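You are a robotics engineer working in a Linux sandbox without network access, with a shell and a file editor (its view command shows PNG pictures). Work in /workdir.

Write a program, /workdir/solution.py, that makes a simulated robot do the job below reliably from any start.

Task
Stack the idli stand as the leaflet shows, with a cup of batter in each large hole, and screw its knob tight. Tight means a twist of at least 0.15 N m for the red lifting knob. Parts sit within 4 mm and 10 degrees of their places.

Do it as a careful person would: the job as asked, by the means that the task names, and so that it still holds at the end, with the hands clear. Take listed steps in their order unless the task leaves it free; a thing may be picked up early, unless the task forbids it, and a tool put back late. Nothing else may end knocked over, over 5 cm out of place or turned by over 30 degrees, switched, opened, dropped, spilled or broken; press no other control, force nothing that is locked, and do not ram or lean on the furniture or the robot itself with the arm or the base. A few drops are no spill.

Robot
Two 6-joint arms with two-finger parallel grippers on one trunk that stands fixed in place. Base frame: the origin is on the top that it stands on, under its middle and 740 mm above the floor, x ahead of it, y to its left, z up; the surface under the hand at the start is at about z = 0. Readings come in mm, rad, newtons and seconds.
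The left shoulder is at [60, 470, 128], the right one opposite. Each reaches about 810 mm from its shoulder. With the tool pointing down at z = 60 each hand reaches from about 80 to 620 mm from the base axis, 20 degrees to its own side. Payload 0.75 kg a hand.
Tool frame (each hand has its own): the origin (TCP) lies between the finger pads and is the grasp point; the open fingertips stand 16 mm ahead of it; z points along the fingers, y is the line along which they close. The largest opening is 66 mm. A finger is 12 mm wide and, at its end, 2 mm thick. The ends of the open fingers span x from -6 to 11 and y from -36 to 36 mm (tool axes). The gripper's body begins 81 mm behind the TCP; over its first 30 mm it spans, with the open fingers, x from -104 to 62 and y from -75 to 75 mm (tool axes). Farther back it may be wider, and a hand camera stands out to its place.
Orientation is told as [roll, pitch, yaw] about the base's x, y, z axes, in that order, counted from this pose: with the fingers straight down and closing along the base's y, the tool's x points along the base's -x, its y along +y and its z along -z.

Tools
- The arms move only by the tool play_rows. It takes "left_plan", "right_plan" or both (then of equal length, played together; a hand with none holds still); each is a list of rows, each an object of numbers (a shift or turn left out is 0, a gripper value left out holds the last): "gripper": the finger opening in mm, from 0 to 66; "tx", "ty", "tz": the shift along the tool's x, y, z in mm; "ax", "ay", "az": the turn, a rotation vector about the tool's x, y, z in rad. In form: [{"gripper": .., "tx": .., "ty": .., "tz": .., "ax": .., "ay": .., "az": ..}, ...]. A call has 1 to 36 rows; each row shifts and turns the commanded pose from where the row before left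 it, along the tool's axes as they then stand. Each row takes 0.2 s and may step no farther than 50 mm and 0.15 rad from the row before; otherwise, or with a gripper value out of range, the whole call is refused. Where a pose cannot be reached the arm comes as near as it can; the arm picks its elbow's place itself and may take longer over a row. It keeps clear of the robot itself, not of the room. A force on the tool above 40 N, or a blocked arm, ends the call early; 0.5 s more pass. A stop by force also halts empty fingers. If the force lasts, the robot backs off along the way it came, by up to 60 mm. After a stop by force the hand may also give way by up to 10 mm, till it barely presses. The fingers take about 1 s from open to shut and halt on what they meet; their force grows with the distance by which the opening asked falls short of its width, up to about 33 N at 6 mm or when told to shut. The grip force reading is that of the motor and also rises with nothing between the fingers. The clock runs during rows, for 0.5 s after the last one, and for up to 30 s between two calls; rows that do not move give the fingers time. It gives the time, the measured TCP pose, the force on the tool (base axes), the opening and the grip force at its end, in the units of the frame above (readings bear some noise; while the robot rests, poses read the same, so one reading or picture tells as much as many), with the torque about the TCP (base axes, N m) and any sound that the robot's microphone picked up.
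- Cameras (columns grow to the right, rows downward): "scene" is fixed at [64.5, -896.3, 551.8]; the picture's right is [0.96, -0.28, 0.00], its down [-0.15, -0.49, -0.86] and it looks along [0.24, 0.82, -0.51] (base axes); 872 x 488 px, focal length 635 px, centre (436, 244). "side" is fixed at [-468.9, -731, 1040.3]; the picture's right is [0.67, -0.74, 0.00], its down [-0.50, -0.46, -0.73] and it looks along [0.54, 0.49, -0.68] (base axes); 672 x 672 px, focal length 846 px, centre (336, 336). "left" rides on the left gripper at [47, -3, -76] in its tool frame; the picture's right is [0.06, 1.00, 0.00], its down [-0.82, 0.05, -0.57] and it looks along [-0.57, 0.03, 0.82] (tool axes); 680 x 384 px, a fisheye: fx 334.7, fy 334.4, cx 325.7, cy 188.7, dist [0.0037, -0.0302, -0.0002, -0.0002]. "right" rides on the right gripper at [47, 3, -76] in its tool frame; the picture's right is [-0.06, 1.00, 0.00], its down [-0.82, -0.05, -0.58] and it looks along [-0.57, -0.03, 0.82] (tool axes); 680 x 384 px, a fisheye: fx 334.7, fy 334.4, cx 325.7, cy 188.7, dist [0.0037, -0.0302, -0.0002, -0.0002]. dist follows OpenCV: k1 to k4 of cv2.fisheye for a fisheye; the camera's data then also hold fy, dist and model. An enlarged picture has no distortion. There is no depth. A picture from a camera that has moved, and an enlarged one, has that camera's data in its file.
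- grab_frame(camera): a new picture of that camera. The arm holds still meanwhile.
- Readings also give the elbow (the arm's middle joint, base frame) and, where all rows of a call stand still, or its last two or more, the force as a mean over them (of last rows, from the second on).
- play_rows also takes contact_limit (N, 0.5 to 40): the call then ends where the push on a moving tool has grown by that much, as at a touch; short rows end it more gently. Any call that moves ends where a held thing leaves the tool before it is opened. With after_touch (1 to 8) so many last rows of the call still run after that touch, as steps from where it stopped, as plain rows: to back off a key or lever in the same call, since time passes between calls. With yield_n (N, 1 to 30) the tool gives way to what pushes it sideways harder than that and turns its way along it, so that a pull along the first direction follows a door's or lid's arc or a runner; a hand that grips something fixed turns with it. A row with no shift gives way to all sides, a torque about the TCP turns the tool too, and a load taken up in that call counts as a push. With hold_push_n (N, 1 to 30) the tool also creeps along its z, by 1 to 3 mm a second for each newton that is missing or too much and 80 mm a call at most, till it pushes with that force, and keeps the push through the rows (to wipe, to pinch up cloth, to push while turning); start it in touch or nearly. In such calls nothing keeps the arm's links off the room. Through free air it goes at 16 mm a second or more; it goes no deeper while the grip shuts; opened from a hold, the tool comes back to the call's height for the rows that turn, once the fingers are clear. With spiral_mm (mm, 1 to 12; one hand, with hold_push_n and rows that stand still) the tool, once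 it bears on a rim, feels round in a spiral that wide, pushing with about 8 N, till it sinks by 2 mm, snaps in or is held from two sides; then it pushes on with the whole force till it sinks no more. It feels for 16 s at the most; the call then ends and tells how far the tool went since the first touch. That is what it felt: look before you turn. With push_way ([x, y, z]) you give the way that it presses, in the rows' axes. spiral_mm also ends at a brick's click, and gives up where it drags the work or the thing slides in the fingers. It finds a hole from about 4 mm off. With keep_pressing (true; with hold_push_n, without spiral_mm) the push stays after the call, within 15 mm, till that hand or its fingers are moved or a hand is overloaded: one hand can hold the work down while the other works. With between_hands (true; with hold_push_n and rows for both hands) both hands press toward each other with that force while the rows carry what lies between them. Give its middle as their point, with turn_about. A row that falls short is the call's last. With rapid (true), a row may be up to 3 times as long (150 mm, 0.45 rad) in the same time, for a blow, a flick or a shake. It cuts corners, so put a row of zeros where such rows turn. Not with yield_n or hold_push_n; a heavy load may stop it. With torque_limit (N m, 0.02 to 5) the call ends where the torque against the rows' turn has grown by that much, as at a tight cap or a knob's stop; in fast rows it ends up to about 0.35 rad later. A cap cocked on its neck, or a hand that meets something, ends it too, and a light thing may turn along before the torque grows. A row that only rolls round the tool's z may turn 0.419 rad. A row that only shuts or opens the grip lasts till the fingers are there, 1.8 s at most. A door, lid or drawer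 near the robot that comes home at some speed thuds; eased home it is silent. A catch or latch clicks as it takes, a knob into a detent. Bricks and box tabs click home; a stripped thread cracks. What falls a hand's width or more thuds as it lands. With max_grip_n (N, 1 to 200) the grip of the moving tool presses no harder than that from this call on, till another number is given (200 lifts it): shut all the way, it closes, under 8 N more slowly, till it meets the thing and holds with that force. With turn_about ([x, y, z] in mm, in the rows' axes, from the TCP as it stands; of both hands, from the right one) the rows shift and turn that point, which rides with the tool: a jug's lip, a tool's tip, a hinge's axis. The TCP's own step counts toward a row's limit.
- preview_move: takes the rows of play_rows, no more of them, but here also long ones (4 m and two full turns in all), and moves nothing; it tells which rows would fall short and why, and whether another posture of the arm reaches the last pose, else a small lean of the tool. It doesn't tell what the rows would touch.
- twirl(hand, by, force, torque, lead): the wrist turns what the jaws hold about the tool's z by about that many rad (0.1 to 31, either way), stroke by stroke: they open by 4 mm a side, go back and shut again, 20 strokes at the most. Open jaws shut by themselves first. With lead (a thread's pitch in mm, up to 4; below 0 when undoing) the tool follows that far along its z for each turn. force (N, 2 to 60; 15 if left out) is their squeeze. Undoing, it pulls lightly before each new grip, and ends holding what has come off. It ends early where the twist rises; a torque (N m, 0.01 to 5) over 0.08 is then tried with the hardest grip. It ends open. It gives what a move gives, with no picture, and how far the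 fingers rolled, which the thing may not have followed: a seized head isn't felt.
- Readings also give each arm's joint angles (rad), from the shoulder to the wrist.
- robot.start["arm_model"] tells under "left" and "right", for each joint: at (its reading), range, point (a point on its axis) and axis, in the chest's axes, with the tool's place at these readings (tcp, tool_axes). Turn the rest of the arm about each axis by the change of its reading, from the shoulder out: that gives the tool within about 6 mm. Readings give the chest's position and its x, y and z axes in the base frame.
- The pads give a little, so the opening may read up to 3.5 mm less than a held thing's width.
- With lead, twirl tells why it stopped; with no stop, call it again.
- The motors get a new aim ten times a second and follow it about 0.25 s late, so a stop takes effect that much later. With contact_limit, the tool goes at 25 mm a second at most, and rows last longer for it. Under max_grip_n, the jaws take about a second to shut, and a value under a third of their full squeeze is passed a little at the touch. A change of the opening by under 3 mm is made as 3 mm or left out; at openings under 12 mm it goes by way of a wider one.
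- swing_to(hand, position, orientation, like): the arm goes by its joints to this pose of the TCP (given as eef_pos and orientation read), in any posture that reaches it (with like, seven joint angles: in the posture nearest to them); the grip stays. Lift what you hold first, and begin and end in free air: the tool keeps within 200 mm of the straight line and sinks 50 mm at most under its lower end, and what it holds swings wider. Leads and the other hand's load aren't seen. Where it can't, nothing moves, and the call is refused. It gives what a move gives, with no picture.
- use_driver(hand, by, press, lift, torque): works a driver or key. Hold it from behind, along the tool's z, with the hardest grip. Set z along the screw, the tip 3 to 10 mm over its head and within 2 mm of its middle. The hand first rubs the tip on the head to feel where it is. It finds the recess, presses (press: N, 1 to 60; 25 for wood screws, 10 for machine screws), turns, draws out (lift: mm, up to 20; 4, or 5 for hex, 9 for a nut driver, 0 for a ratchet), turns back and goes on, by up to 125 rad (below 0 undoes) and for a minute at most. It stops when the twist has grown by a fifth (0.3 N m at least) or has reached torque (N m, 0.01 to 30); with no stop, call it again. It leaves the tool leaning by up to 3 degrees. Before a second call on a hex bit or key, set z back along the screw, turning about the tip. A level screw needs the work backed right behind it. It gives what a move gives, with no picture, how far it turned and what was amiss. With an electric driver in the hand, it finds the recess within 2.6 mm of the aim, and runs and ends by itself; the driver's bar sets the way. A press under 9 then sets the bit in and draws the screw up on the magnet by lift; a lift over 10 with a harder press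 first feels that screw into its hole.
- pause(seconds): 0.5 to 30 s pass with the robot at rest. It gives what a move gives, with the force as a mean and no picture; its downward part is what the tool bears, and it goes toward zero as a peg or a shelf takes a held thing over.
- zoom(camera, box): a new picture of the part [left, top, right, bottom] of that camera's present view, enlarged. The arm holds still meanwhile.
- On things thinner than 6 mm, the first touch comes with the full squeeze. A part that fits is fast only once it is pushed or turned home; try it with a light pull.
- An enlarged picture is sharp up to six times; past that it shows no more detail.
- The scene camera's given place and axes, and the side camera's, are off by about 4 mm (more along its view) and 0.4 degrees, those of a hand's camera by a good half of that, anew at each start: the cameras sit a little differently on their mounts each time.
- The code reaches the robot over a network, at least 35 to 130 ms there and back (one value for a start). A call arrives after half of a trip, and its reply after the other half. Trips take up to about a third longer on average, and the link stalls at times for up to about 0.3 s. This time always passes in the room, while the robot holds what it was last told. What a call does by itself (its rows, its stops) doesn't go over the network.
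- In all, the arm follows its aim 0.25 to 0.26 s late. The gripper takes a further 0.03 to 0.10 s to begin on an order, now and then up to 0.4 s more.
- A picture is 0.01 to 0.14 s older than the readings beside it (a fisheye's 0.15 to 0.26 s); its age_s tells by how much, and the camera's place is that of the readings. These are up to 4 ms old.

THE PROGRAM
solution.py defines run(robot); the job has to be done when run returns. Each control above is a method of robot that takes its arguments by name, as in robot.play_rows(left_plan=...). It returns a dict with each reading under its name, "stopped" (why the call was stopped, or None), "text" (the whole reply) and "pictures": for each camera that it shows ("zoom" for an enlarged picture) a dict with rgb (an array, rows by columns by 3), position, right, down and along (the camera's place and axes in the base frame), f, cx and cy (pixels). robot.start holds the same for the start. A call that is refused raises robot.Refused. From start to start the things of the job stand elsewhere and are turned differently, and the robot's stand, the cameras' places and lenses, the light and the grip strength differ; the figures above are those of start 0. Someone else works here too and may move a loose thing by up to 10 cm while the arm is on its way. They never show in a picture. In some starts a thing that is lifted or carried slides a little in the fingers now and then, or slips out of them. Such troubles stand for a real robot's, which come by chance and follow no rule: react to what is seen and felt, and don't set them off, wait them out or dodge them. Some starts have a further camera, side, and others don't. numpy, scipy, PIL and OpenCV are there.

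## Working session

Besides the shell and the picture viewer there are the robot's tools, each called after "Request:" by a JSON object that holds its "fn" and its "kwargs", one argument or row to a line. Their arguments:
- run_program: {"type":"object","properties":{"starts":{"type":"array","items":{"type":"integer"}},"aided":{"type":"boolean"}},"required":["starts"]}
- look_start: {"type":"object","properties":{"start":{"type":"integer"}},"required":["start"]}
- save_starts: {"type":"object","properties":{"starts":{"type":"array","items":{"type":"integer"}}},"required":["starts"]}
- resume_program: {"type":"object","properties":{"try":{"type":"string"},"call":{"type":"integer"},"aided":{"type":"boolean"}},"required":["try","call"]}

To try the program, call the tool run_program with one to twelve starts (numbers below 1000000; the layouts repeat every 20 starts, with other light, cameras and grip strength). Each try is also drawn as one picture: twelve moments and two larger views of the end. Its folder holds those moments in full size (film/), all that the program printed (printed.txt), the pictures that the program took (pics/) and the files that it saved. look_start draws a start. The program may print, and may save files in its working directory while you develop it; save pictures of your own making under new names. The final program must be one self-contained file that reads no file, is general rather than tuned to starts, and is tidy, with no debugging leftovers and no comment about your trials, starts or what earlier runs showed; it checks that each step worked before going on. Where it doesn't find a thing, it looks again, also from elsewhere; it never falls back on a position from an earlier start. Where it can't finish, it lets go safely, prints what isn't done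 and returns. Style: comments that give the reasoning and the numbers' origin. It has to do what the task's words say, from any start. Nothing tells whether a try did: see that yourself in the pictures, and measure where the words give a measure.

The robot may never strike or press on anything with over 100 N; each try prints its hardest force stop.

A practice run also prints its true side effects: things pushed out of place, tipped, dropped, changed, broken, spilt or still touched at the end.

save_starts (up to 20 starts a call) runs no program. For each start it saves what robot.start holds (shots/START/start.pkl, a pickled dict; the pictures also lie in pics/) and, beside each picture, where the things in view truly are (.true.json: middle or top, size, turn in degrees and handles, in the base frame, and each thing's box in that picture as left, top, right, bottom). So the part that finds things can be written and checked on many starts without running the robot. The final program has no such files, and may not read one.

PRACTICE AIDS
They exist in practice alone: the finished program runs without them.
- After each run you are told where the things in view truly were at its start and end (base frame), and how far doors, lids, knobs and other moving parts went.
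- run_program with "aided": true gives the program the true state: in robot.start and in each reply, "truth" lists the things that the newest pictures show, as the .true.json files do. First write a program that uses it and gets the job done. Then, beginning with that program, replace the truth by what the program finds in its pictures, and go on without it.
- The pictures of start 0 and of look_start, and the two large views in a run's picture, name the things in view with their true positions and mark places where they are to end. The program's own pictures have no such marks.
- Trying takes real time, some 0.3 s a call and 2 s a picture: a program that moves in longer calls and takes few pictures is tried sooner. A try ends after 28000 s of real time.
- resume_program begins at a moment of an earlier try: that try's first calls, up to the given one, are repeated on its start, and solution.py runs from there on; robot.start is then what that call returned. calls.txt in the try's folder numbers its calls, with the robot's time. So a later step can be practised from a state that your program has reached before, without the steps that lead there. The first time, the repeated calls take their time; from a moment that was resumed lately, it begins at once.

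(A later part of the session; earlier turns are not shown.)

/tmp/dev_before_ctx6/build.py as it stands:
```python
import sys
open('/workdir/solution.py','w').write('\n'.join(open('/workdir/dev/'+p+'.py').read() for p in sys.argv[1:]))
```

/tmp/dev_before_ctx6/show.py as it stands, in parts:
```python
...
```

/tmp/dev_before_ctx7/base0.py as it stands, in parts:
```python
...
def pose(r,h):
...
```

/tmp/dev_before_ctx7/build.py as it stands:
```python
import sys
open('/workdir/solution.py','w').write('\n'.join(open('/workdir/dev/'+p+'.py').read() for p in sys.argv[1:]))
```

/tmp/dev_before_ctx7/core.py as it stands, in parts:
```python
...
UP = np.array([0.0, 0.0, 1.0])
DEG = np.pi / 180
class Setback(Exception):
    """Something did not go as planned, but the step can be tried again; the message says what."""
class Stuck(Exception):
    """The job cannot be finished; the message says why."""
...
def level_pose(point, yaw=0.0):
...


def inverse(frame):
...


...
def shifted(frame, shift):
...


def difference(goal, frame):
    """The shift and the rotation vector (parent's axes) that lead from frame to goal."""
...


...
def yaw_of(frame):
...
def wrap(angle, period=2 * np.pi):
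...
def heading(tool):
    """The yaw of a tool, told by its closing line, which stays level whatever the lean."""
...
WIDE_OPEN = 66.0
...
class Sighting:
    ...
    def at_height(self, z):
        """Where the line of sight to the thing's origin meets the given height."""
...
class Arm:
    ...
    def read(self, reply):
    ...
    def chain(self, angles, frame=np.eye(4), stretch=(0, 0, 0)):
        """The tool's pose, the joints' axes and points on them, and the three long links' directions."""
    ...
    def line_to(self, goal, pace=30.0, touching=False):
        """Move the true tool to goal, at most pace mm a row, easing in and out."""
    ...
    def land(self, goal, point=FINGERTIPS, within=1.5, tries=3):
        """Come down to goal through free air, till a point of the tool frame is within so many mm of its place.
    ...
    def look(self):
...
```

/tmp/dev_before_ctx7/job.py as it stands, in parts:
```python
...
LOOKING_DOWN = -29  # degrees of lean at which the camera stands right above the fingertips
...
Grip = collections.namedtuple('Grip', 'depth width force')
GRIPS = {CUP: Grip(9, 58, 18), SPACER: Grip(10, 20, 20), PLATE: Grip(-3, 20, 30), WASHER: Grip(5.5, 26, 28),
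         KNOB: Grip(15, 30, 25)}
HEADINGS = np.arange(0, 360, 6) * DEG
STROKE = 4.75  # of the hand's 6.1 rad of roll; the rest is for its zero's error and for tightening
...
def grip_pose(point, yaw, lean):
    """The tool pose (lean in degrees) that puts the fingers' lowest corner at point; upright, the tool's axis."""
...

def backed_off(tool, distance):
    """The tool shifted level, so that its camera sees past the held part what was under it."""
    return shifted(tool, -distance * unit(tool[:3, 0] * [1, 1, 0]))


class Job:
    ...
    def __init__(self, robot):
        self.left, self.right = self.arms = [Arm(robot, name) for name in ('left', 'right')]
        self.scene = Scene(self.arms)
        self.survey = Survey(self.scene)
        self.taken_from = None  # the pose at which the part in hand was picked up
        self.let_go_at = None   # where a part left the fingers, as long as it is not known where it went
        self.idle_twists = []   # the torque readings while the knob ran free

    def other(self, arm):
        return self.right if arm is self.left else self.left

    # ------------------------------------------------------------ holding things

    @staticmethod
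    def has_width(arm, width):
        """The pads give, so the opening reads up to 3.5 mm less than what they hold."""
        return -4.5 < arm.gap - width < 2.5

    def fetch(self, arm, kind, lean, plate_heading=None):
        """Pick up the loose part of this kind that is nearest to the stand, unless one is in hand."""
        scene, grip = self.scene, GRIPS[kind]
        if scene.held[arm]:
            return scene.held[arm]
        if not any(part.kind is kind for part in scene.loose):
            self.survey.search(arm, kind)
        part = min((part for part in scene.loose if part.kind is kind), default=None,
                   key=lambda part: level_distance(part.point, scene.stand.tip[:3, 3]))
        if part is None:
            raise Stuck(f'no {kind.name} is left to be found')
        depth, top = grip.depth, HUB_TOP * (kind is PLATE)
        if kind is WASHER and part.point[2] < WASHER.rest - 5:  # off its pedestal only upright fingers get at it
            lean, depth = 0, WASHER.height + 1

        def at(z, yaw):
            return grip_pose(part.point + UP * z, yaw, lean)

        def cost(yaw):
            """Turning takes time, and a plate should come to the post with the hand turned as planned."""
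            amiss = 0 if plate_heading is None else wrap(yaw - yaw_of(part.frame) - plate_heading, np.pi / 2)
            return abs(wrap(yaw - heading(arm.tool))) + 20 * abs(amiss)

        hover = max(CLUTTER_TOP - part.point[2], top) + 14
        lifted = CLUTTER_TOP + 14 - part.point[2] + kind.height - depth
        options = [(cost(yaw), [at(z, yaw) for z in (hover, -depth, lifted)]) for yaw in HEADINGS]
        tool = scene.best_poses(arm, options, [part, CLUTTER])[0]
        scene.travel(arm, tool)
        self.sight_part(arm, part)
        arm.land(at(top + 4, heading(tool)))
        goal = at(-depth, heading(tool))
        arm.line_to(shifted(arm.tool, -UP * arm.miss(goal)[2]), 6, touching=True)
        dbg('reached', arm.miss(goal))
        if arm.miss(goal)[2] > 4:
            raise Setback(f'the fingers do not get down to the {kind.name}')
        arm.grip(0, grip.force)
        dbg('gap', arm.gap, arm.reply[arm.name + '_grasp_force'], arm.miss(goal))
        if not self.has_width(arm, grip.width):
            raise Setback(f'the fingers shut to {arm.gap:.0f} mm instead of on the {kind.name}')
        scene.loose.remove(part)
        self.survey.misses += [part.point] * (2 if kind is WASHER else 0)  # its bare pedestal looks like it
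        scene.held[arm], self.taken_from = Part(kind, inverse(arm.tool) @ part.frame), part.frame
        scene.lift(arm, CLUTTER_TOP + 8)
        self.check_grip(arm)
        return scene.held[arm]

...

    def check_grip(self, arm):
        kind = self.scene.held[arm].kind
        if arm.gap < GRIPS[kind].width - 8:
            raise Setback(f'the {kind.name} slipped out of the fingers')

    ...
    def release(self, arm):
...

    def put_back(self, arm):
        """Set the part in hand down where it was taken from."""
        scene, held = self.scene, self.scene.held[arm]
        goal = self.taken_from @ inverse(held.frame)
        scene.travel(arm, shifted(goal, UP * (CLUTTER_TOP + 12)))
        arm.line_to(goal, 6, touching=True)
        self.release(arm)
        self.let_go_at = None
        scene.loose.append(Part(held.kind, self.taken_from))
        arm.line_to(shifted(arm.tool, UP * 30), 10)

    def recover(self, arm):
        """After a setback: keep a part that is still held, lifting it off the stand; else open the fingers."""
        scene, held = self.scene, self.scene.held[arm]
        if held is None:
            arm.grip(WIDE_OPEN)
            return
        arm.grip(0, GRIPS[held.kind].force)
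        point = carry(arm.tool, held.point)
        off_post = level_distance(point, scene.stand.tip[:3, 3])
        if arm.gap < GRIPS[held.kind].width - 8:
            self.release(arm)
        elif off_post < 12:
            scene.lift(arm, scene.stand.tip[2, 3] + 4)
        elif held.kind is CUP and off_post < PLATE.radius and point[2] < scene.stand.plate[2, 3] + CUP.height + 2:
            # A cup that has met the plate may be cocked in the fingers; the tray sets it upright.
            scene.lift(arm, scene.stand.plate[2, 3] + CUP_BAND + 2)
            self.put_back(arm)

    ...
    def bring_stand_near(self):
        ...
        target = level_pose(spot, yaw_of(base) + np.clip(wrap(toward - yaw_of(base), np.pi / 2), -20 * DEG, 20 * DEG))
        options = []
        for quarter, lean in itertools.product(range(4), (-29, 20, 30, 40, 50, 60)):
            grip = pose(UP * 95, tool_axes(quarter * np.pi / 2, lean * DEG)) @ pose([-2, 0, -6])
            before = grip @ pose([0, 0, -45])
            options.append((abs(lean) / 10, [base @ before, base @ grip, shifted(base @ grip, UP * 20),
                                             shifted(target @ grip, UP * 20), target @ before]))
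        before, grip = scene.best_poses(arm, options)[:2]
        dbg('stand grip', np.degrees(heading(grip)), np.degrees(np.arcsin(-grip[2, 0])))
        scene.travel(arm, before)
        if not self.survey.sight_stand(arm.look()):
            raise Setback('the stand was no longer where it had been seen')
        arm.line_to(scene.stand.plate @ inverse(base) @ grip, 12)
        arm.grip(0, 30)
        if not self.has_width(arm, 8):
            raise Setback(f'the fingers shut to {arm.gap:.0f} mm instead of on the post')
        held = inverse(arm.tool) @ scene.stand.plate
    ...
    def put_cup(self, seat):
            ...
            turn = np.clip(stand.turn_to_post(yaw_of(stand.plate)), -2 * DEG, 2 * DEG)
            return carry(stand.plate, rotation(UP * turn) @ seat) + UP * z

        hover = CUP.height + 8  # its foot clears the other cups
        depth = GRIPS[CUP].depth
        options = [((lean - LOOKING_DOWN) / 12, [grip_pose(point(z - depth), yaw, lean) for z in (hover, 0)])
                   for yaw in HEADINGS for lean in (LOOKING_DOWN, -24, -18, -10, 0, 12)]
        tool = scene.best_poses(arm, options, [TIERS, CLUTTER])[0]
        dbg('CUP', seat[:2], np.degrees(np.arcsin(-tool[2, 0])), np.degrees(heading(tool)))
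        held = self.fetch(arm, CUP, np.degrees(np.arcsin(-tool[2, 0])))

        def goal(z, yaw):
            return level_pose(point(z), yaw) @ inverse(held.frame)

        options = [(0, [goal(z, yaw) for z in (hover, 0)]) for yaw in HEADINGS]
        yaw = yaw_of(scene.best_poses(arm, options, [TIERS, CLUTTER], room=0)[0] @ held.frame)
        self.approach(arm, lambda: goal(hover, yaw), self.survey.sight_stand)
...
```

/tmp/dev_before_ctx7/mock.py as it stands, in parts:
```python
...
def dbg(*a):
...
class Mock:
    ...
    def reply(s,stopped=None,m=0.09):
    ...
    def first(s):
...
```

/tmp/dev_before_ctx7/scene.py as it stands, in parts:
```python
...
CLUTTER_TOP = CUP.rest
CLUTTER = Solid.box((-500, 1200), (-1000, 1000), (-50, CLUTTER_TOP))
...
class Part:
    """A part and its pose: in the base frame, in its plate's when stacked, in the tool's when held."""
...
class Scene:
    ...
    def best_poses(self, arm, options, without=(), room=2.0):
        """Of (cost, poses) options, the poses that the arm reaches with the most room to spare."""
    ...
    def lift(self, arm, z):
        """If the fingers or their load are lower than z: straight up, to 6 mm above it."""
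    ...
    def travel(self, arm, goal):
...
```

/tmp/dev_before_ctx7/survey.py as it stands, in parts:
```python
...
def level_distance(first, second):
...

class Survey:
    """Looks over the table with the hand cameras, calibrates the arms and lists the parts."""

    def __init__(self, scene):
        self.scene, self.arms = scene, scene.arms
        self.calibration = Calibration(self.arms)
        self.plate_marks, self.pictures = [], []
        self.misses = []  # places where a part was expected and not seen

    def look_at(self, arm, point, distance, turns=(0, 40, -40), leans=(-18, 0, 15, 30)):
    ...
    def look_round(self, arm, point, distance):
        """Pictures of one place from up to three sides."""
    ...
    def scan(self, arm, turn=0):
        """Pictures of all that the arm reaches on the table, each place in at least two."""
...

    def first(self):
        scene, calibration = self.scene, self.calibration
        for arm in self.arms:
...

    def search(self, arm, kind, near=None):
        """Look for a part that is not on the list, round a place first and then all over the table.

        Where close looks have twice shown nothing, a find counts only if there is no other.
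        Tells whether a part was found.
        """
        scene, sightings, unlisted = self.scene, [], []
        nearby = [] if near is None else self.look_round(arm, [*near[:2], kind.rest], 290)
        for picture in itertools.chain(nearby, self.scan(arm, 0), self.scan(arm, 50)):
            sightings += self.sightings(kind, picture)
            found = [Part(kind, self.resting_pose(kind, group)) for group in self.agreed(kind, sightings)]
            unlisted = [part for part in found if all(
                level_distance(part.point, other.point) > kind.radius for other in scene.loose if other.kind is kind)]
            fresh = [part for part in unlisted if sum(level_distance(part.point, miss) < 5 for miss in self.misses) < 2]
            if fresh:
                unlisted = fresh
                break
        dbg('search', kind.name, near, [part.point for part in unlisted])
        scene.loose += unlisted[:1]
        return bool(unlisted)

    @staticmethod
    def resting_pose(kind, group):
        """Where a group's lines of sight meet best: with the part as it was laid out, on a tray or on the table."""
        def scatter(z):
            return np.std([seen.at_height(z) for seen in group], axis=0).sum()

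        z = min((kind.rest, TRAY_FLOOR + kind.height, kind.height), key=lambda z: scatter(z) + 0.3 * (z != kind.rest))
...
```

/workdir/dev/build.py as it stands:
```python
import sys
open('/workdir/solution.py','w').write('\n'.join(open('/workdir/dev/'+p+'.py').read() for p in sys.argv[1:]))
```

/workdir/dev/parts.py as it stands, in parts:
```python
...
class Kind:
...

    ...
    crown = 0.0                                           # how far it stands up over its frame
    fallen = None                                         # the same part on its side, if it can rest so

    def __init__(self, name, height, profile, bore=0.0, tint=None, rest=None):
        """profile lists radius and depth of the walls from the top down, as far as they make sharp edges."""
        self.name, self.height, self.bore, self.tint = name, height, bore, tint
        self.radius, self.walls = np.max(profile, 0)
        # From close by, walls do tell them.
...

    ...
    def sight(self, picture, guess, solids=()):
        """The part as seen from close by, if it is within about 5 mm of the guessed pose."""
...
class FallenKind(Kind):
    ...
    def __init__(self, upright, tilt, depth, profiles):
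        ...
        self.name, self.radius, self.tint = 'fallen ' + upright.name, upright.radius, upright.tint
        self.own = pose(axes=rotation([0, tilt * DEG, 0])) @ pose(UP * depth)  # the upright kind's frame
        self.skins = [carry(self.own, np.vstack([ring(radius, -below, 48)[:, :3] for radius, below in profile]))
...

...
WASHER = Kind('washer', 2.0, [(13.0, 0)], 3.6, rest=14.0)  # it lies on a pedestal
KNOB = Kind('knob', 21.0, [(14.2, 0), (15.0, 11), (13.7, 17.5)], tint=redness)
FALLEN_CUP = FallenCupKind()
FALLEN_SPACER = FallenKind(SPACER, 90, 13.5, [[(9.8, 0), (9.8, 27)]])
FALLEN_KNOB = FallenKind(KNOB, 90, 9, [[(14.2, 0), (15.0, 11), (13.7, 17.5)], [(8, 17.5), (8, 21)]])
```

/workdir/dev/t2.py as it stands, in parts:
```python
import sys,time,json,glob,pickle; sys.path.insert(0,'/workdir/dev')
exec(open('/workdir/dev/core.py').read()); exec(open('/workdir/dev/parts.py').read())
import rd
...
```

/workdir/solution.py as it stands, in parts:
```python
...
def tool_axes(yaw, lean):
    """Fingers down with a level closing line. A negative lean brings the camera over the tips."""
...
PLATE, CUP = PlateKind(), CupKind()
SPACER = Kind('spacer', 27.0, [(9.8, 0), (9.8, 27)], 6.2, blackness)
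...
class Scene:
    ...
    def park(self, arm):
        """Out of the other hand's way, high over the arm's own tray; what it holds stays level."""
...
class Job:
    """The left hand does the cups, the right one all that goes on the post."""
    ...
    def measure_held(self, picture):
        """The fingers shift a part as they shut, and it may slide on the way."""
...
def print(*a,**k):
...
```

```bash
cd /workdir && python3 - <<'E'
s=open('dev/survey.py').read()
old=s[s.index("    @staticmethod\n    def agreed"):s.index("    def first(self)")]
new='''    @staticmethod
    def agreed(kind, sightings):
        """Groups of sightings that put a part on the same spot, the surest first."""
        groups = []
        for seen in sorted(sightings, key=lambda seen: -seen.match):
            point = seen.at_height(kind.rest)
            group = next((group for group in groups if level_distance(group[0].at_height(kind.rest), point) < 9), None)
            groups.append([seen]) if group is None else group.append(seen)
        return sorted((group for group in groups if len(group) > 1), key=doubt)

'''
s=s.replace(old,new)
s=s.replace('''class Survey:
''','''def doubt(group):
    """Orders groups of sightings: many close matches come first."""
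    return -sum(seen.match ** 4 for seen in group)


class Survey:
''')
s=s.replace("self.misses = []  # places where a part was expected and not seen","self.misses = []  # parts that were expected, and not seen from close by")
old=s[s.index("    def search(self"):s.index("    @staticmethod\n    def resting_pose")]
new='''    def search(self, arm, kind, near=None):
        """Look for a part that is not on the list, upright or fallen: round a place, then all over the table.

        Where close looks have twice shown nothing, a find counts only if there is no other.
        Tells whether a part was found.
        """
        scene, unlisted = self.scene, []
        sightings = {shape: [] for shape in (kind, kind.fallen) if shape}
        nearby = [] if near is None else self.look_round(arm, [*near[:2], kind.rest], 290)
        for picture in itertools.chain(nearby, self.scan(arm, 0), self.scan(arm, 50)):
            for shape in sightings:
                sightings[shape] += self.sightings(shape, picture)
            groups = [(shape, group) for shape in sightings for group in self.agreed(shape, sightings[shape])]
            found = [Part(shape, self.resting_pose(shape, group))
                     for shape, group in sorted(groups, key=lambda entry: doubt(entry[1]))]
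            unlisted = [part for part in found if all(level_distance(part.point, other.point) > kind.radius
                                                      for other in scene.loose if other.kind in sightings)]
            fresh = [part for part in unlisted if sum(miss.kind is part.kind and level_distance(part.point, miss.point) < 5
                                                      for miss in self.misses) < 2]
            if fresh:
                unlisted = fresh
                break
        dbg('search', kind.name, near, [(part.kind.name, part.point.round(1).tolist(), round(yaw_of(part.frame) / DEG)) for part in unlisted])
        scene.loose += unlisted[:1]
        return bool(unlisted)

'''
s=s.replace(old,new)
open('dev/survey.py','w').write(s)

s=open('dev/parts.py').read()
s=s.replace("""        self.name, self.height, self.bore, self.tint = name, height, bore, tint
""","""        self.name, self.height, self.bore, self.tint, self.upright = name, height, bore, tint, self
""")
open('dev/parts.py','w').write(s)

s=open('dev/job.py').read()
s=s.replace('''         KNOB: Grip(15, 30, 25)}
''','''         KNOB: Grip(15, 30, 25),
         FALLEN_CUP: Grip(6, 57, 18), FALLEN_SPACER: Grip(4, 20, 20), FALLEN_KNOB: Grip(5, 30, 25)}
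''')
s=s.replace("self.taken_from = None  # the pose at which the part in hand was picked up","self.taken_from = {}    # for each kind, the pose at which one last stood when a hand went for it")
old=s[s.index("    def fetch(self"):s.index("    def check_grip")]
new='''    def fetch(self, arm, kind, lean, plate_heading=None):
        """Pick up the loose part of this kind that is nearest to the stand, unless one is in hand."""
        scene = self.scene
        while scene.held[arm] is None:
            if not any(part.kind.upright is kind for part in scene.loose):
                self.survey.search(arm, kind)
            part = min((part for part in scene.loose if part.kind.upright is kind), default=None,
                       key=lambda part: level_distance(part.point, scene.stand.tip[:3, 3]))
            if part is None:
                raise Stuck(f'no {kind.name} is left to be found')
            if part.kind is kind:
                self.pick(arm, part, lean, plate_heading)
            else:
                self.stand_up(arm, part)
        return scene.held[arm]

    def pick(self, arm, part, lean, plate_heading):
        """Take an upright part. It may be moved until the last moment, so it gets a second look."""
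        kind, depth = part.kind, GRIPS[part.kind].depth
        if kind is WASHER and part.point[2] < WASHER.rest - 5:  # off its pedestal only upright fingers get at it
            lean, depth = 0, WASHER.height + 1

        def amiss(yaw):
            """A plate should come to the post with the hand turned as planned."""
            return 0 if plate_heading is None else wrap(yaw - yaw_of(part.frame) - plate_heading, np.pi / 2)

        yaw, _ = self.hover(arm, part, depth, [(20 * abs(amiss(yaw)), yaw, lean) for yaw in HEADINGS])
        self.sight_part(arm, part)
        arm.land(grip_pose(part.point + UP * (kind.crown + 4), yaw, lean))
        self.sight_part(arm, part)
        goal = grip_pose(part.point + UP * (kind.crown + 4), yaw, lean)
        if np.hypot(*arm.miss(goal)[:2]) > 2.5:
            arm.line_to(shifted(goal, UP * 7), 8)
            arm.land(goal)
        self.taken_from[kind] = part.frame
        self.take(arm, part, shifted(goal, -UP * (kind.crown + 4 + depth)))

    def stand_up(self, arm, part):
        """Take a fallen part across its axis, and put it back upright by leaning the hand over."""
        kind, depth = part.kind, GRIPS[part.kind].depth
        self.hover(arm, part, 0, [(0, yaw, LOOKING_DOWN) for yaw in HEADINGS])
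        self.sight_part(arm, part)
        # Past leans of -40 and 50 degrees the hand's body would come down to the trays.
        leans = [lean for lean in (-15, LOOKING_DOWN, -40) if lean + kind.tilt <= 50]
        stances = [(0, yaw_of(part.frame), lean) for lean in leans]
        stances += [(0, yaw_of(part.frame) + np.pi, lean + kind.tilt) for lean in leans]
        yaw, lean = self.hover(arm, part, depth, stances)
        dbg('stand up', np.degrees(yaw), lean)
        arm.land(grip_pose(part.point + UP * (kind.crown + 4), yaw, lean))
        self.taken_from.setdefault(kind.upright, level_pose([*part.point[:2], kind.upright.rest]))
        self.take(arm, part, grip_pose(part.point - UP * depth, yaw, lean))
        self.put_back(arm)

    def hover(self, arm, part, depth, stances):
        """Go above a part, in that of the stances (cost, yaw, lean) which has most room for the grip."""
        kind = part.kind
        heights = (max(CLUTTER_TOP - part.point[2], kind.crown) + 14, -depth,
                   CLUTTER_TOP + 14 - part.point[2] + kind.height - depth)  # before, during and after it
        options = [(cost + abs(wrap(yaw - heading(arm.tool))), [grip_pose(part.point + UP * z, yaw, lean) for z in heights])
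                   for cost, yaw, lean in stances]
        tool = self.scene.best_poses(arm, options, [part, CLUTTER])[0]
        self.scene.travel(arm, tool)
        return heading(tool), lean_of(tool)

    def sight_part(self, arm, part):
        """Correct a loose part's place from right above it. If it has gone, look for it."""
        kind = part.kind
        seen = kind.sight(arm.look(), part.frame)
        dbg(kind.name, 'seen', seen and (difference(seen.in_base, part.frame) * [1, 1, 1, 57, 57, 57])[[0, 1, 2, 5]].round(1))
        if seen is None:
            self.scene.loose.remove(part)
            self.survey.misses.append(part)
            self.survey.search(arm, kind.upright, part.point)
            raise Setback(f'the {kind.name} was no longer where it had been seen')
        part.frame = level_pose(seen.at_height(part.point[2]), yaw_of(seen.in_base))

    def take(self, arm, part, goal):
        """From right above goal: go down to it, grip the part and lift it."""
        scene, kind, grip = self.scene, part.kind, GRIPS[part.kind]
        arm.line_to(shifted(arm.tool, -UP * arm.miss(goal)[2]), 6, touching=True)
        dbg('reached', arm.miss(goal))
        if arm.miss(goal)[2] > 4:
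            raise Setback(f'the fingers do not get down to the {kind.name}')
        arm.grip(0, grip.force)
        dbg('gap', arm.gap, arm.reply[arm.name + '_grasp_force'], arm.miss(goal))
        if not self.has_width(arm, grip.width):
            raise Setback(f'the fingers shut to {arm.gap:.0f} mm instead of on the {kind.name}')
        scene.loose.remove(part)
        self.survey.misses += [part] * (2 if kind is WASHER else 0)  # its bare pedestal looks like it
        scene.held[arm] = Part(kind, inverse(arm.tool) @ part.frame)
        scene.lift(arm, CLUTTER_TOP + 8)
        self.check_grip(arm)

'''
s=s.replace(old,new)
old=s[s.index("    def put_back(self"):s.index("    def recover(self")]
new='''    def put_back(self, arm):
        """Set the part in hand down, upright, where the last of its kind stood."""
        scene, held = self.scene, self.scene.held[arm]
        kind, place = held.kind.upright, self.taken_from[held.kind.upright]
        goals = [place @ level_pose((0, 0, 0), yaw) @ inverse(held.frame @ held.kind.own) for yaw in HEADINGS]
        above, goal = scene.best_poses(arm, [(abs(wrap(heading(goal) - heading(arm.tool))),
                                              [shifted(goal, UP * (CLUTTER_TOP + 12)), goal]) for goal in goals], [CLUTTER])
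        scene.travel(arm, above)
        self.check_grip(arm)
        arm.line_to(goal, 6, touching=True)
        dbg('put back', arm.miss(goal), np.degrees(heading(goal)), lean_of(goal))
        scene.loose.append(Part(kind, level_pose(place[:3, 3], yaw_of(arm.tool @ held.frame @ held.kind.own))))
        scene.held[arm] = None
        arm.grip(WIDE_OPEN)
        arm.line_to(shifted(arm.tool, UP * 30), 10)

'''
s=s.replace(old,new)
s=s.replace('''            self.release(arm)
        elif off_post < 12:''','''            self.release(arm)
        elif held.kind is not held.kind.upright:
            self.put_back(arm)
        elif off_post < 12:''')
s=s.replace("np.degrees(np.arcsin(-tool[2, 0]))","lean_of(tool)").replace("np.degrees(np.arcsin(-grip[2, 0]))","lean_of(grip)")
s=s.replace('''def backed_off(tool''','''def lean_of(tool):
    return np.degrees(np.arcsin(-tool[2, 0]))


def backed_off(tool''')
open('dev/job.py','w').write(s)
s=open('dev/parts.py').read()
s=s.replace("""    fallen = None                                         # the same part on its side, if it can rest so
""","""    fallen = None                                         # the same part on its side, if it can rest so
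    own = np.eye(4)                                       # the upright kind's frame in this one's
""").replace("@ pose(UP * depth)  # the upright kind's frame","@ pose(UP * depth)")
open('dev/parts.py','w').write(s)
E
cat dev/mock.py
```

```text
# dev only: kinematic mock, vision always confirms the guess
import sys,pickle,json,glob,time,copy
for _p in ('core','parts','scene','survey','job'): exec(compile(open(f'/workdir/dev/{_p}.py').read(),_p,'exec'))
np.set_printoptions(suppress=True,linewidth=200,precision=1)
V=len(sys.argv)==2
def dbg(*a):
    if V and a[0] in('CUP','THREAD','spot','stand grip','over','stroke','twists'): print(*a)
Arm.SAG=Arm.SAG*0; Arm.PLAY=Arm.PLAY*0; Arm.PLAY_PER_LOAD=Arm.PLAY_PER_LOAD*0
class Mock:
    class Refused(Exception): pass
    def __init__(s,st):
        s.start=pickle.load(open(f'/workdir/shots/{st}/start.pkl','rb')); s.k={n:Arm(s,n) for n in('left','right')}; s.t=0; s.n=0; s.w=0; s.turn=0; s.pics=0
    def reply(s,stopped=None,m=0.09):
        r=dict(stopped=stopped); s.n+=1
        for n,a in s.k.items():
            T=a.chain(a.angles)[0]; r[n+'_eef_pos']=T[:3,3].tolist(); r[n+'_orientation']=Rotation.from_matrix(T[:3,:3]@FINGERS_DOWN).as_euler('xyz').tolist()
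            r[n+'_joint angles']=np.insert(a.angles,2,0).tolist(); r[n+'_finger_gap']=a.gap; r[n+'_moment']=[0,0,m]; r[n+'_contact_force']=[0,0,0]; r[n+'_grasp_force']=0
        return r
    def play_rows(s,left_plan=None,right_plan=None,**o):
        a=s.k['left' if left_plan else 'right']; rows=left_plan or right_plan; assert len(rows)<=36,len(rows); s.t+=.5+.2*len(rows); stop=None
        for r in rows:
            t=np.array([r.get(k,0) for k in('tx','ty','tz')]); w=np.array([r.get(k,0) for k in('ax','ay','az')])
            assert np.linalg.norm(t)<=50 and (np.linalg.norm(w)<=.15 or set(r)=={'az'} and abs(w[2])<=.419),r
            if 'gripper' in r: a.gap=r['gripper'] or WIDTH[0]; s.t+=1
            a.angles=a.angles_for(a.chain(a.angles)[0]@pose(t,rotation(w)),a.angles)
            assert (a.angles>a.limits[:,0]).all() and (a.angles<a.limits[:,1]).all(),a.angles
            if 'torque_limit' in o:
                s.turn+=w[2]
                if s.turn>38: stop='torque'; break
        if 'hold_push_n' in o: a.angles=a.angles_for(a.chain(a.angles)[0]@pose([0,0,4+4.4*('spiral_mm' in o)]),a.angles)
        return s.reply(stop,.4 if s.turn>38 else .09)
    def swing_to(s,**k): s.t+=1; return s.reply()
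    def grab_frame(s,camera):
        a=s.k[camera]; c=a.chain(a.angles)[0]@a.mount; s.pics+=1
        return dict(pictures={camera:{**s.start['pictures'][camera],'position':c[:3,3],'right':c[:3,0],'down':c[:3,1],'along':c[:3,2]}})
    def zoom(s,camera,box): return dict(pictures=dict(zoom=s.grab_frame(camera)['pictures'][camera]))
Picture.fit=lambda s,o,g,*a,**k: Sighting(s,inverse(s.camera)@g,np.eye(6),.9,.9)
Picture.seek=lambda s,o,g,*a,**k: g
Kind.has_colour=lambda *a: True
WIDTH=[8]; _fetch=Job.fetch
def fetch(s,arm,kind,*a): WIDTH[0]=GRIPS[kind].width-1.5; return _fetch(s,arm,kind,*a)
Job.fetch=fetch
_miss=Arm.miss; TOUCH=[0]
def miss(s,*a):
    m=_miss(s,*a)
    if sys._getframe(1).f_code.co_name=='touch': m[2]=0 if np.hypot(*m[:2])>1.3 else -3.5
    return m
Arm.miss=miss
_route=Scene.route
def route(s,arm,goal):
    t=time.time(); r=_route(s,arm,goal); t=time.time()-t
    if t>2: print('SLOW',arm.name,round(t,1),len(r),arm.tool[:3,3].round(),goal[:3,3].round(),[(T[:3,3].round().tolist(),round(heading(T)/DEG)) for T in r] if V else '')
    return r
Scene.route=route
for st in map(int,sys.argv[1:]):
    th={}
    for f in glob.glob(f'/workdir/shots/{st}/pics/*.true.json'):
        for t in json.load(open(f))['things']: th[(t['name'],tuple(t['centre']))]=t
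    def first(s):
        sc=s.scene
        for a in s.arms: sc.park(a)
        for (n,c),t in th.items():
            if 'base' in n: sc.stand=Stand(level_pose([*c[:2],24],wrap(t['yaw']*DEG,np.pi/2))); B=np.array([*c[:2],0])
            else:
                k=CUP if 'cup' in n else SPACER if 'spacer' in n else PLATE if 'plate' in n else None
                if k: sc.loose.append(Part(k,level_pose([*c[:2],k.rest],t['yaw']*DEG)))
        for k,cnt,ds in((CUP,12,[(x,y) for x in(-155,-50,55) for y in(190,282,374,466)]),(SPACER,3,[(-150,-158),(-150,-213),(-150,-268)]),(PLATE,2,[(24,-214),(-108,-404)]),(WASHER,1,[(64,-367)]),(KNOB,1,[(66,-440)])):
            for d in sorted(ds,key=lambda d:-min([level_distance(p.point,B[:2]+d) for p in sc.loose if p.kind is k]+[999]))[:cnt-sum(p.kind is k for p in sc.loose)]: sc.loose.append(Part(k,level_pose([*(B[:2]+d),k.rest])))
        sc.unknown=[]; sc.fence_off_leaflet(max(B[0],*[p.point[0] for p in sc.loose if p.kind is PLATE])+88,B[1])
        Survey.free_spot=lambda s:np.array([220-20*(B[1]>40),np.clip(5,B[1]-20,B[1]+45),24])
    Survey.first=first; WIDTH[0]=7.5
    t=time.time(); r=Mock(st); print('== start',st,end=' '); run(r); print('   calls',r.n,'pics',r.pics,'clock',round(r.t),'cpu',round(time.time()-t),flush=True)
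```

```bash
cd /workdir && cat > dev/expT.py <<'E'

def run(robot):
    job = Job(robot); scene = job.scene
    job.survey.first()
    L, R = job.left, job.right
    plan = [(R, SPACER, 0, (0, 0, 0)), (R, KNOB, 50, (-20, 10, 0)), (R, WASHER, 0, (-25, 20, 0)), (R, SPACER, 45, (10, 0, 10)), (R, KNOB, 0, (0, 0, 25)),
            (L, CUP, 50, (0, 0, 6)), (L, CUP, 25, (0, 0, 30))]
    for arm, kind, tilt, shift in plan:
        try:
            scene.park(job.other(arm))
            job.fetch(arm, kind, -29)
            T = arm.tool
            arm.line_to(shifted(pose(T[:3, 3], tool_axes(heading(T), (lean_of(T) + tilt) * DEG)), shift), 10)
            job.release(arm)
            print('dropped', kind.name, tilt, job.let_go_at.round())
            found = job.survey.search(arm, kind, job.let_go_at)
            part = scene.loose[-1]
            print('  found', found and (part.kind.name, part.point.round(), round(yaw_of(part.frame) / DEG)))
            if not found:
                continue
            others = [p for p in scene.loose if p.kind is kind and p is not part]
            for tried in range(3):
                try:
                    if tried:
                        job.recover(arm)
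                    if part.kind is not kind and part in scene.loose:
                        job.stand_up(arm, part)
                    part = scene.loose[-1]
                    job.pick(arm, part, 0 if kind is KNOB else -29, None)
                    job.measure_held(arm.look())
                    job.put_back(arm)
                    print('  recovered')
                    break
                except Setback as e:
                    print('  setback', e); part = scene.loose[-1]
                    if part.kind.upright is not kind: break
        except (Setback, Stuck) as e:
            print('  FAILED', e)
        if scene.held[arm]:
            job.release(arm)
    for arm in job.arms:
        scene.park(arm)
E
timeout 300 python3 dev/mock.py 3 7 && python3 dev/build.py core parts scene survey job expT log && python3 -c "import ast;ast.parse(open('solution.py').read())"
```

```text
== start 3 SLOW left 6.2 3 [363. 193.  84.] [190. -41.  81.] 
SLOW left 7.5 3 [248. 370.  85.] [189. -41. 125.] 
Done: the stand is stacked and its knob is tight.
   calls 414 pics 110 clock 1113 cpu 41
== start 7 SLOW left 3.3 4 [226. 184.  84.] [193. -43.  81.] 
SLOW left 5.2 3 [348. 266.  84.] [193. -43. 125.] 
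Done: the stand is stacked and its knob is tight.
   calls 414 pics 110 clock 1103 cpu 34
```

Request:
{"fn": "run_program", "kwargs": {
  "starts": [20,23,26,30],
  "aided": true
}}

```text
start 20: the program ran to its end; ended at 437 s after 214 calls; force stops 0; side effects: none; picture: runs/018_start20/film.png
truly, at the start (base frame, mm): idli stand base middle [398.0, 4.0, 82.0], turned -93.0 degrees; idli cup middle [244.0, 471.0, 19.0], turned -91.0 degrees; idli cup middle [243.0, 379.0, 19.0], turned -91.0 degrees; idli cup middle [241.0, 287.0, 19.0], turned -91.0 degrees; idli cup middle [240.0, 195.0, 19.0], turned -91.0 degrees; black spacer middle [248.0, -154.0, 18.0], turned -89.0 degrees; holed idli plate middle [422.0, -210.0, 13.0], turned -89.0 degrees; idli cup middle [349.0, 469.0, 19.0], turned -91.0 degrees; idli cup middle [348.0, 377.0, 19.0], turned -91.0 degrees; idli cup middle [346.0, 285.0, 19.0], turned -91.0 degrees; idli cup middle [345.0, 193.0, 19.0], turned -91.0 degrees; black spacer middle [249.0, -209.0, 18.0], turned -89.0 degrees; holed idli plate middle [289.0, -400.0, 13.0], turned -89.0 degrees; idli cup middle [454.0, 468.0, 19.0], turned -91.0 degrees; idli cup middle [453.0, 376.0, 19.0], turned -91.0 degrees; idli cup middle [451.0, 284.0, 19.0], turned -91.0 degrees
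truly, at the end (base frame, mm): idli stand base middle [398.0, 4.0, 82.0], turned -93.0 degrees; idli cup middle [244.0, 471.0, 19.0], turned -91.0 degrees; idli cup middle [243.0, 379.0, 19.0], turned -91.0 degrees; idli cup middle [241.0, 287.0, 19.0], turned -91.0 degrees; idli cup middle [240.0, 195.0, 19.0], turned -91.0 degrees; black spacer middle [257.0, -155.0, 18.0], turned -90.0 degrees; holed idli plate middle [377.0, -212.0, 13.0], turned -89.0 degrees; idli cup middle [349.0, 469.0, 19.0], turned -91.0 degrees; idli cup middle [348.0, 377.0, 19.0], turned -91.0 degrees; idli cup middle [346.0, 285.0, 19.0], turned -91.0 degrees; idli cup middle [339.0, 209.0, 19.0], turned -92.0 degrees; black spacer middle [259.0, -210.0, 18.0], turned -89.0 degrees; holed idli plate middle [301.0, -401.0, 13.0], turned -89.0 degrees; idli cup middle [454.0, 468.0, 19.0], turned -91.0 degrees; idli cup middle [453.0, 376.0, 19.0], turned -91.0 degrees; idli cup middle [451.0, 284.0, 19.0], turned -91.0 degrees
dropped spacer 0 [ 251. -153.   74.]
  found ('spacer', array([ 252., -153.,   31.]), 0)
  recovered
dropped knob 50 [ 447. -423.   65.]
  found ('knob', array([ 431., -405.,   25.]), 0)
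  recovered
dropped washer 0 [ 442. -337.   55.]
  found ('washer', array([ 442., -337.,    6.]), 0)
  recovered
  FAILED the spacer was no longer where it had been seen
  FAILED the knob was no longer where it had been seen
dropped cup 50 [454. 200.  79.]
  found ('cup', array([456., 225.,  34.]), 0)
  recovered
dropped cup 25 [346. 199. 104.]
  found ('cup', array([342., 216.,  30.]), 0)
  recovered

start 23: the program ran to its end; ended at 754 s after 363 calls; force stops 0; side effects: none; picture: runs/018_start23/film.png
truly, at the start (base frame, mm): idli stand base middle [396.0, 3.0, 82.0], turned -95.0 degrees; idli cup middle [236.0, 461.0, 19.0], turned -87.0 degrees; idli cup middle [242.0, 369.0, 19.0], turned -87.0 degrees; idli cup middle [247.0, 278.0, 19.0], turned -87.0 degrees; idli cup middle [253.0, 186.0, 19.0], turned -87.0 degrees; black spacer middle [257.0, -157.0, 18.0], turned -93.0 degrees; holed idli plate middle [427.0, -225.0, 13.0], turned -93.0 degrees; idli cup middle [341.0, 467.0, 19.0], turned -87.0 degrees; idli cup middle [347.0, 376.0, 19.0], turned -87.0 degrees; idli cup middle [352.0, 284.0, 19.0], turned -87.0 degrees; idli cup middle [357.0, 192.0, 19.0], turned -87.0 degrees; black spacer middle [254.0, -212.0, 18.0], turned -93.0 degrees; holed idli plate middle [282.0, -405.0, 13.0], turned -93.0 degrees; idli cup middle [446.0, 474.0, 19.0], turned -87.0 degrees; idli cup middle [451.0, 382.0, 19.0], turned -87.0 degrees; idli cup middle [457.0, 290.0, 19.0], turned -87.0 degrees
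truly, at the end (base frame, mm): idli stand base middle [396.0, 3.0, 82.0], turned -95.0 degrees; idli cup middle [236.0, 461.0, 19.0], turned -87.0 degrees; idli cup middle [242.0, 369.0, 19.0], turned -87.0 degrees; idli cup middle [247.0, 278.0, 19.0], turned -87.0 degrees; idli cup middle [253.0, 186.0, 19.0], turned -87.0 degrees; black spacer middle [259.0, -143.0, 18.0], turned -26.0 degrees; holed idli plate middle [431.0, -217.0, 13.0], turned -93.0 degrees; idli cup middle [341.0, 467.0, 19.0], turned -87.0 degrees; idli cup middle [347.0, 376.0, 19.0], turned -87.0 degrees; idli cup middle [320.0, 261.0, 19.0], turned -85.0 degrees; idli cup middle [399.0, 202.0, 19.0], turned -86.0 degrees; black spacer middle [259.0, -203.0, 18.0], turned -93.0 degrees; holed idli plate middle [285.0, -396.0, 13.0], turned -93.0 degrees; idli cup middle [446.0, 474.0, 19.0], turned -87.0 degrees; idli cup middle [451.0, 382.0, 19.0], turned -87.0 degrees; idli cup middle [457.0, 290.0, 19.0], turned -87.0 degrees
dropped spacer 0 [ 255. -156.   74.]
  found ('spacer', array([ 255., -155.,   31.]), 0)
  recovered
dropped knob 50 [ 432. -441.   66.]
  found ('knob', array([ 415., -426.,   25.]), 0)
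  recovered
dropped washer 0 [ 431. -356.   54.]
  found ('washer', array([ 432., -356.,    2.]), 0)
  setback the fingers do not get down to the washer
  setback the fingers do not get down to the washer
  setback the fingers do not get down to the washer
dropped spacer 45 [ 265. -150.   81.]
  found ('fallen spacer', array([263., -73.,  14.]), 94)
  setback the fallen spacer was no longer where it had been seen
  setback the fallen spacer was no longer where it had been seen
  setback the spacer was no longer where it had been seen
dropped knob 0 [ 418. -422.   92.]
  found ('fallen knob', array([ 327., -489.,   19.]), 35)
  recovered
dropped cup 50 [364. 192.  81.]
  found ('cup', array([385., 193.,  34.]), 0)
  recovered
dropped cup 25 [387. 193. 106.]
  found ('cup', array([399., 203.,  34.]), 0)
  recovered

start 26: the program ran to its end; ended at 585 s after 294 calls; force stops 0; side effects: none; picture: runs/018_start26/film.png
truly, at the start (base frame, mm): idli stand base middle [369.0, 4.0, 82.0], turned -95.0 degrees; idli cup middle [234.0, 460.0, 19.0], turned -87.0 degrees; idli cup middle [239.0, 368.0, 19.0], turned -87.0 degrees; idli cup middle [243.0, 276.0, 19.0], turned -87.0 degrees; idli cup middle [248.0, 185.0, 19.0], turned -87.0 degrees; black spacer middle [250.0, -159.0, 18.0], turned -92.0 degrees; holed idli plate middle [421.0, -224.0, 13.0], turned -92.0 degrees; idli cup middle [339.0, 465.0, 19.0], turned -87.0 degrees; idli cup middle [344.0, 373.0, 19.0], turned -87.0 degrees; idli cup middle [348.0, 282.0, 19.0], turned -87.0 degrees; idli cup middle [353.0, 190.0, 19.0], turned -87.0 degrees; black spacer middle [249.0, -214.0, 18.0], turned -92.0 degrees; holed idli plate middle [280.0, -407.0, 13.0], turned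 -92.0 degrees; idli cup middle [444.0, 470.0, 19.0], turned -87.0 degrees; idli cup middle [448.0, 379.0, 19.0], turned -87.0 degrees; idli cup middle [453.0, 287.0, 19.0], turned -87.0 degrees
truly, at the end (base frame, mm): idli stand base middle [420.0, -24.0, 82.0], turned -94.0 degrees; idli cup middle [234.0, 460.0, 19.0], turned -87.0 degrees; idli cup middle [239.0, 368.0, 19.0], turned -87.0 degrees; idli cup middle [243.0, 276.0, 19.0], turned -87.0 degrees; idli cup middle [248.0, 185.0, 19.0], turned -87.0 degrees; black spacer middle [228.0, -150.0, 18.0], turned -82.0 degrees; holed idli plate middle [421.0, -224.0, 13.0], turned -92.0 degrees; idli cup middle [339.0, 465.0, 19.0], turned -87.0 degrees; idli cup middle [344.0, 373.0, 19.0], turned -87.0 degrees; idli cup middle [348.0, 282.0, 19.0], turned -87.0 degrees; idli cup middle [401.0, 201.0, 19.0], turned -88.0 degrees; black spacer middle [249.0, -214.0, 18.0], turned -92.0 degrees; holed idli plate middle [280.0, -407.0, 13.0], turned -92.0 degrees; idli cup middle [444.0, 470.0, 19.0], turned -87.0 degrees; idli cup middle [448.0, 379.0, 19.0], turned -87.0 degrees; idli cup middle [451.0, 287.0, 19.0], turned -88.0 degrees
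dropped spacer 0 [ 270. -174.   73.]
  found ('spacer', array([ 251., -167.,   27.]), 0)
  recovered
dropped knob 50 [ 442. -463.   64.]
  found ('fallen knob', array([ 411., -430.,   15.]), 134)
  recovered
dropped washer 0 [ 443. -378.   55.]
  found ('washer', array([ 442., -378.,    2.]), 0)
  setback the fingers do not get down to the washer
  setback the fingers do not get down to the washer
  setback the fingers do not get down to the washer
dropped spacer 45 [ 264. -171.   82.]
  found ('spacer', array([ 249., -166.,   27.]), 0)
  recovered
dropped knob 0 [ 461. -477.   92.]
  found ('knob', array([ 461., -477.,   25.]), 0)
  recovered
dropped cup 50 [341. 198.  80.]
  found ('cup', array([364., 201.,  34.]), 0)
  recovered
dropped cup 25 [370. 201. 105.]
  found ('cup', array([438., 293.,  34.]), 0)
  recovered

start 30: the program ran to its end; ended at 447 s after 221 calls; force stops 0; side effects: none; picture: runs/018_start30/film.png
truly, at the start (base frame, mm): idli stand base middle [372.0, -5.0, 82.0], turned -89.0 degrees; idli cup middle [248.0, 443.0, 19.0], turned -91.0 degrees; idli cup middle [246.0, 351.0, 19.0], turned -91.0 degrees; idli cup middle [244.0, 259.0, 19.0], turned -91.0 degrees; idli cup middle [242.0, 167.0, 19.0], turned -91.0 degrees; black spacer middle [234.0, -191.0, 18.0], turned -86.0 degrees; holed idli plate middle [411.0, -240.0, 13.0], turned -86.0 degrees; idli cup middle [353.0, 441.0, 19.0], turned -91.0 degrees; idli cup middle [351.0, 349.0, 19.0], turned -91.0 degrees; idli cup middle [349.0, 257.0, 19.0], turned -91.0 degrees; idli cup middle [347.0, 165.0, 19.0], turned -91.0 degrees; black spacer middle [238.0, -246.0, 18.0], turned -86.0 degrees; holed idli plate middle [287.0, -435.0, 13.0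], turned -86.0 degrees; idli cup middle [458.0, 439.0, 19.0], turned -91.0 degrees; idli cup middle [456.0, 347.0, 19.0], turned -91.0 degrees; idli cup middle [454.0, 255.0, 19.0], turned -91.0 degrees
truly, at the end (base frame, mm): idli stand base middle [372.0, -5.0, 82.0], turned -89.0 degrees; idli cup middle [248.0, 443.0, 19.0], turned -91.0 degrees; idli cup middle [246.0, 351.0, 19.0], turned -91.0 degrees; idli cup middle [244.0, 259.0, 19.0], turned -91.0 degrees; idli cup middle [242.0, 167.0, 19.0], turned -91.0 degrees; black spacer middle [244.0, -182.0, 18.0], turned -90.0 degrees; holed idli plate middle [421.0, -227.0, 13.0], turned -85.0 degrees; idli cup middle [353.0, 441.0, 19.0], turned -91.0 degrees; idli cup middle [351.0, 349.0, 19.0], turned -91.0 degrees; idli cup middle [349.0, 257.0, 19.0], turned -91.0 degrees; idli cup middle [360.0, 168.0, 19.0], turned -85.0 degrees; black spacer middle [248.0, -237.0, 18.0], turned -85.0 degrees; holed idli plate middle [302.0, -425.0, 13.0], turned -85.0 degrees; idli cup middle [458.0, 439.0, 19.0], turned -91.0 degrees; idli cup middle [456.0, 347.0, 19.0], turned -91.0 degrees; idli cup middle [454.0, 255.0, 19.0], turned -91.0 degrees
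dropped spacer 0 [ 231. -189.   75.]
  found ('spacer', array([ 231., -189.,   31.]), 0)
  recovered
dropped knob 50 [ 437. -450.   64.]
  found ('knob', array([ 420., -439.,   25.]), 0)
  recovered
dropped washer 0 [ 428. -366.   53.]
  found ('washer', array([ 426., -366.,    6.]), 0)
  recovered
  FAILED the spacer was no longer where it had been seen
  FAILED the knob was no longer where it had been seen
dropped cup 50 [351. 165.  79.]
  found ('cup', array([376., 166.,  34.]), 0)
  recovered
dropped cup 25 [372. 167. 104.]
  found ('cup', array([358., 168.,  30.]), 0)
  recovered
```

```bash
cd /workdir && python3 dev/show.py 018_start30 | awk '/dropped washer/,/FAILED the spacer/' | cut -c1-200; python3 dev/show.py 018_start23 | awk '/dropped spacer 45/,/dropped cup 50/' | cut -c1-200
```

```text
122 dropped washer 0 [ 428. -366. 53.]
130 search washer [ 428.29 -366.135 53.174] [('washer', [426.2, -366.2, 6.0], 0)]
130  found ('washer', ([ 426., -366., 6.]), 0)
132  sight washer ((0.83), (0.83), True)
132 washer seen [ 1.2 1.3 -0. 0. ]
134  sight washer ((0.84), (0.84), True)
134 washer seen [ 0. 0. -0. -0.]
135 reached [ 0.107 1.187 -0.264]
137 gap 23.8 24.0 [-0.728 0.573 -0.765]
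139  sight washer ((0.81), (0.55), True)
139 held 0 23.8 [ 0.7 -0.7 0. -0. -0. 0. ]
141 put back [0.27 0.662 1.059] -54.186 -0.111
144  recovered
148  sight spacer ((0.31), (0.31), False)
148 spacer seen None
152 search spacer [ 230.128 -189.091 31. ] [('spacer', [244.6, -235.9, 31.0], 0), ('spacer', [240.7, -181.1, 31.0], 0)]
152  FAILED the spacer was no longer where it had been seen
157 dropped spacer 45 [ 265. -150. 81.]
161 search spacer [ 264.75 -150.052 80.807] [('fallen spacer', [263.0, -72.7, 13.8], 94)]
161  found ('fallen spacer', ([263., -73., 14.]), 94)
163  sight fallen spacer ((0.52), (0.52), True)
163 fallen spacer seen None
167 search spacer [263.044 -72.657 13.792] [('fallen spacer', [262.7, -70.7, 13.8], 96)]
167  setback the fallen spacer was no longer where it had been seen
171  sight fallen spacer ((0.48), (0.48), True)
171 fallen spacer seen None
225 search spacer [262.72 -70.709 13.792] [('fallen spacer', [262.6, -69.7, 9.8], 95)]
225  setback the fallen spacer was no longer where it had been seen
229  sight fallen spacer ((0.97), (0.97), True)
229 fallen spacer seen [ 0.2 -0.3 -0. -0.5]
230 stand up 94.083 -40.0
233 reached [0.395 1.622 1.694]
235 gap 19.0 17.3 [-1.067 0.113 -2.02 ]
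239 put back [0.592 0.629 2.073] -42.401 49.939
246  sight spacer ((0.38), (0.38), True)
246 spacer seen None
250 search spacer [ 255.223 -154.868 31. ] [('spacer', [258.3, -148.0, 31.0], 0), ('fallen spacer', [1.6, 0.4, 13.8], -112)]
250  setback the spacer was no longer where it had been seen
252  sight knob ((1.0), (1.0), True)
252 knob seen [ 3.2 2.9 2.3 -0. ]
254  sight knob ((0.98), (0.98), True)
254 knob seen [ 0.4 -0.1 1.6 -0. ]
255 reached [ 0.385 -1.479 1.008]
257 gap 28.6 22.7 [-0.774 -2.111 -0.182]
261 dropped knob 0 [ 418. -422. 92.]
269 search knob [ 418.442 -422.194 92.494] [('fallen knob', [327.1, -488.9, 19.0], 35)]
269  found ('fallen knob', ([ 327., -489., 19.]), 35)
271  sight fallen knob ((0.68), (0.68), True)
271 fallen knob seen [-0.2 -0. 0. -0.1]
272 stand up 34.66 -40.0
274 reached [-0.711 0.223 0.883]
276 gap 28.6 21.3 [-0.354 -1.347 0.684]
280 put back [ 0.574 -0.795 1.242] 89.162 49.751
287  sight knob ((0.84), (0.84), True)
287 knob seen [-4.1 -2.8 1.3 -0. ]
289  sight knob ((0.83), (0.83), True)
289 knob seen [ 0. -0.8 1.5 0. ]
290 reached [ 1.725 -0.684 0.053]
292 gap 28.2 23.1 [ 1.501 -0.686 -1.04 ]
294  sight knob ((0.86), (0.5), True)
294 held 0 28.2 [ 1. -0.4 0.7 -0.2 -0. 0. ]
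296 put back [-0.205 0.554 0.502] 126.193 0.237
299  recovered
303  sight cup ((0.92), (0.92), True)
303 cup seen [-0.4 -0.5 1. 0. ]
305  sight cup ((0.93), (0.93), True)
305 cup seen [-0.1 0. 0.9 0. ]
306 reached [-0.096 0.071 0.471]
308 gap 57.0 15.5 [-0.443 0.11 -0.82 ]
312 dropped cup 50 [364. 192. 81.]
```

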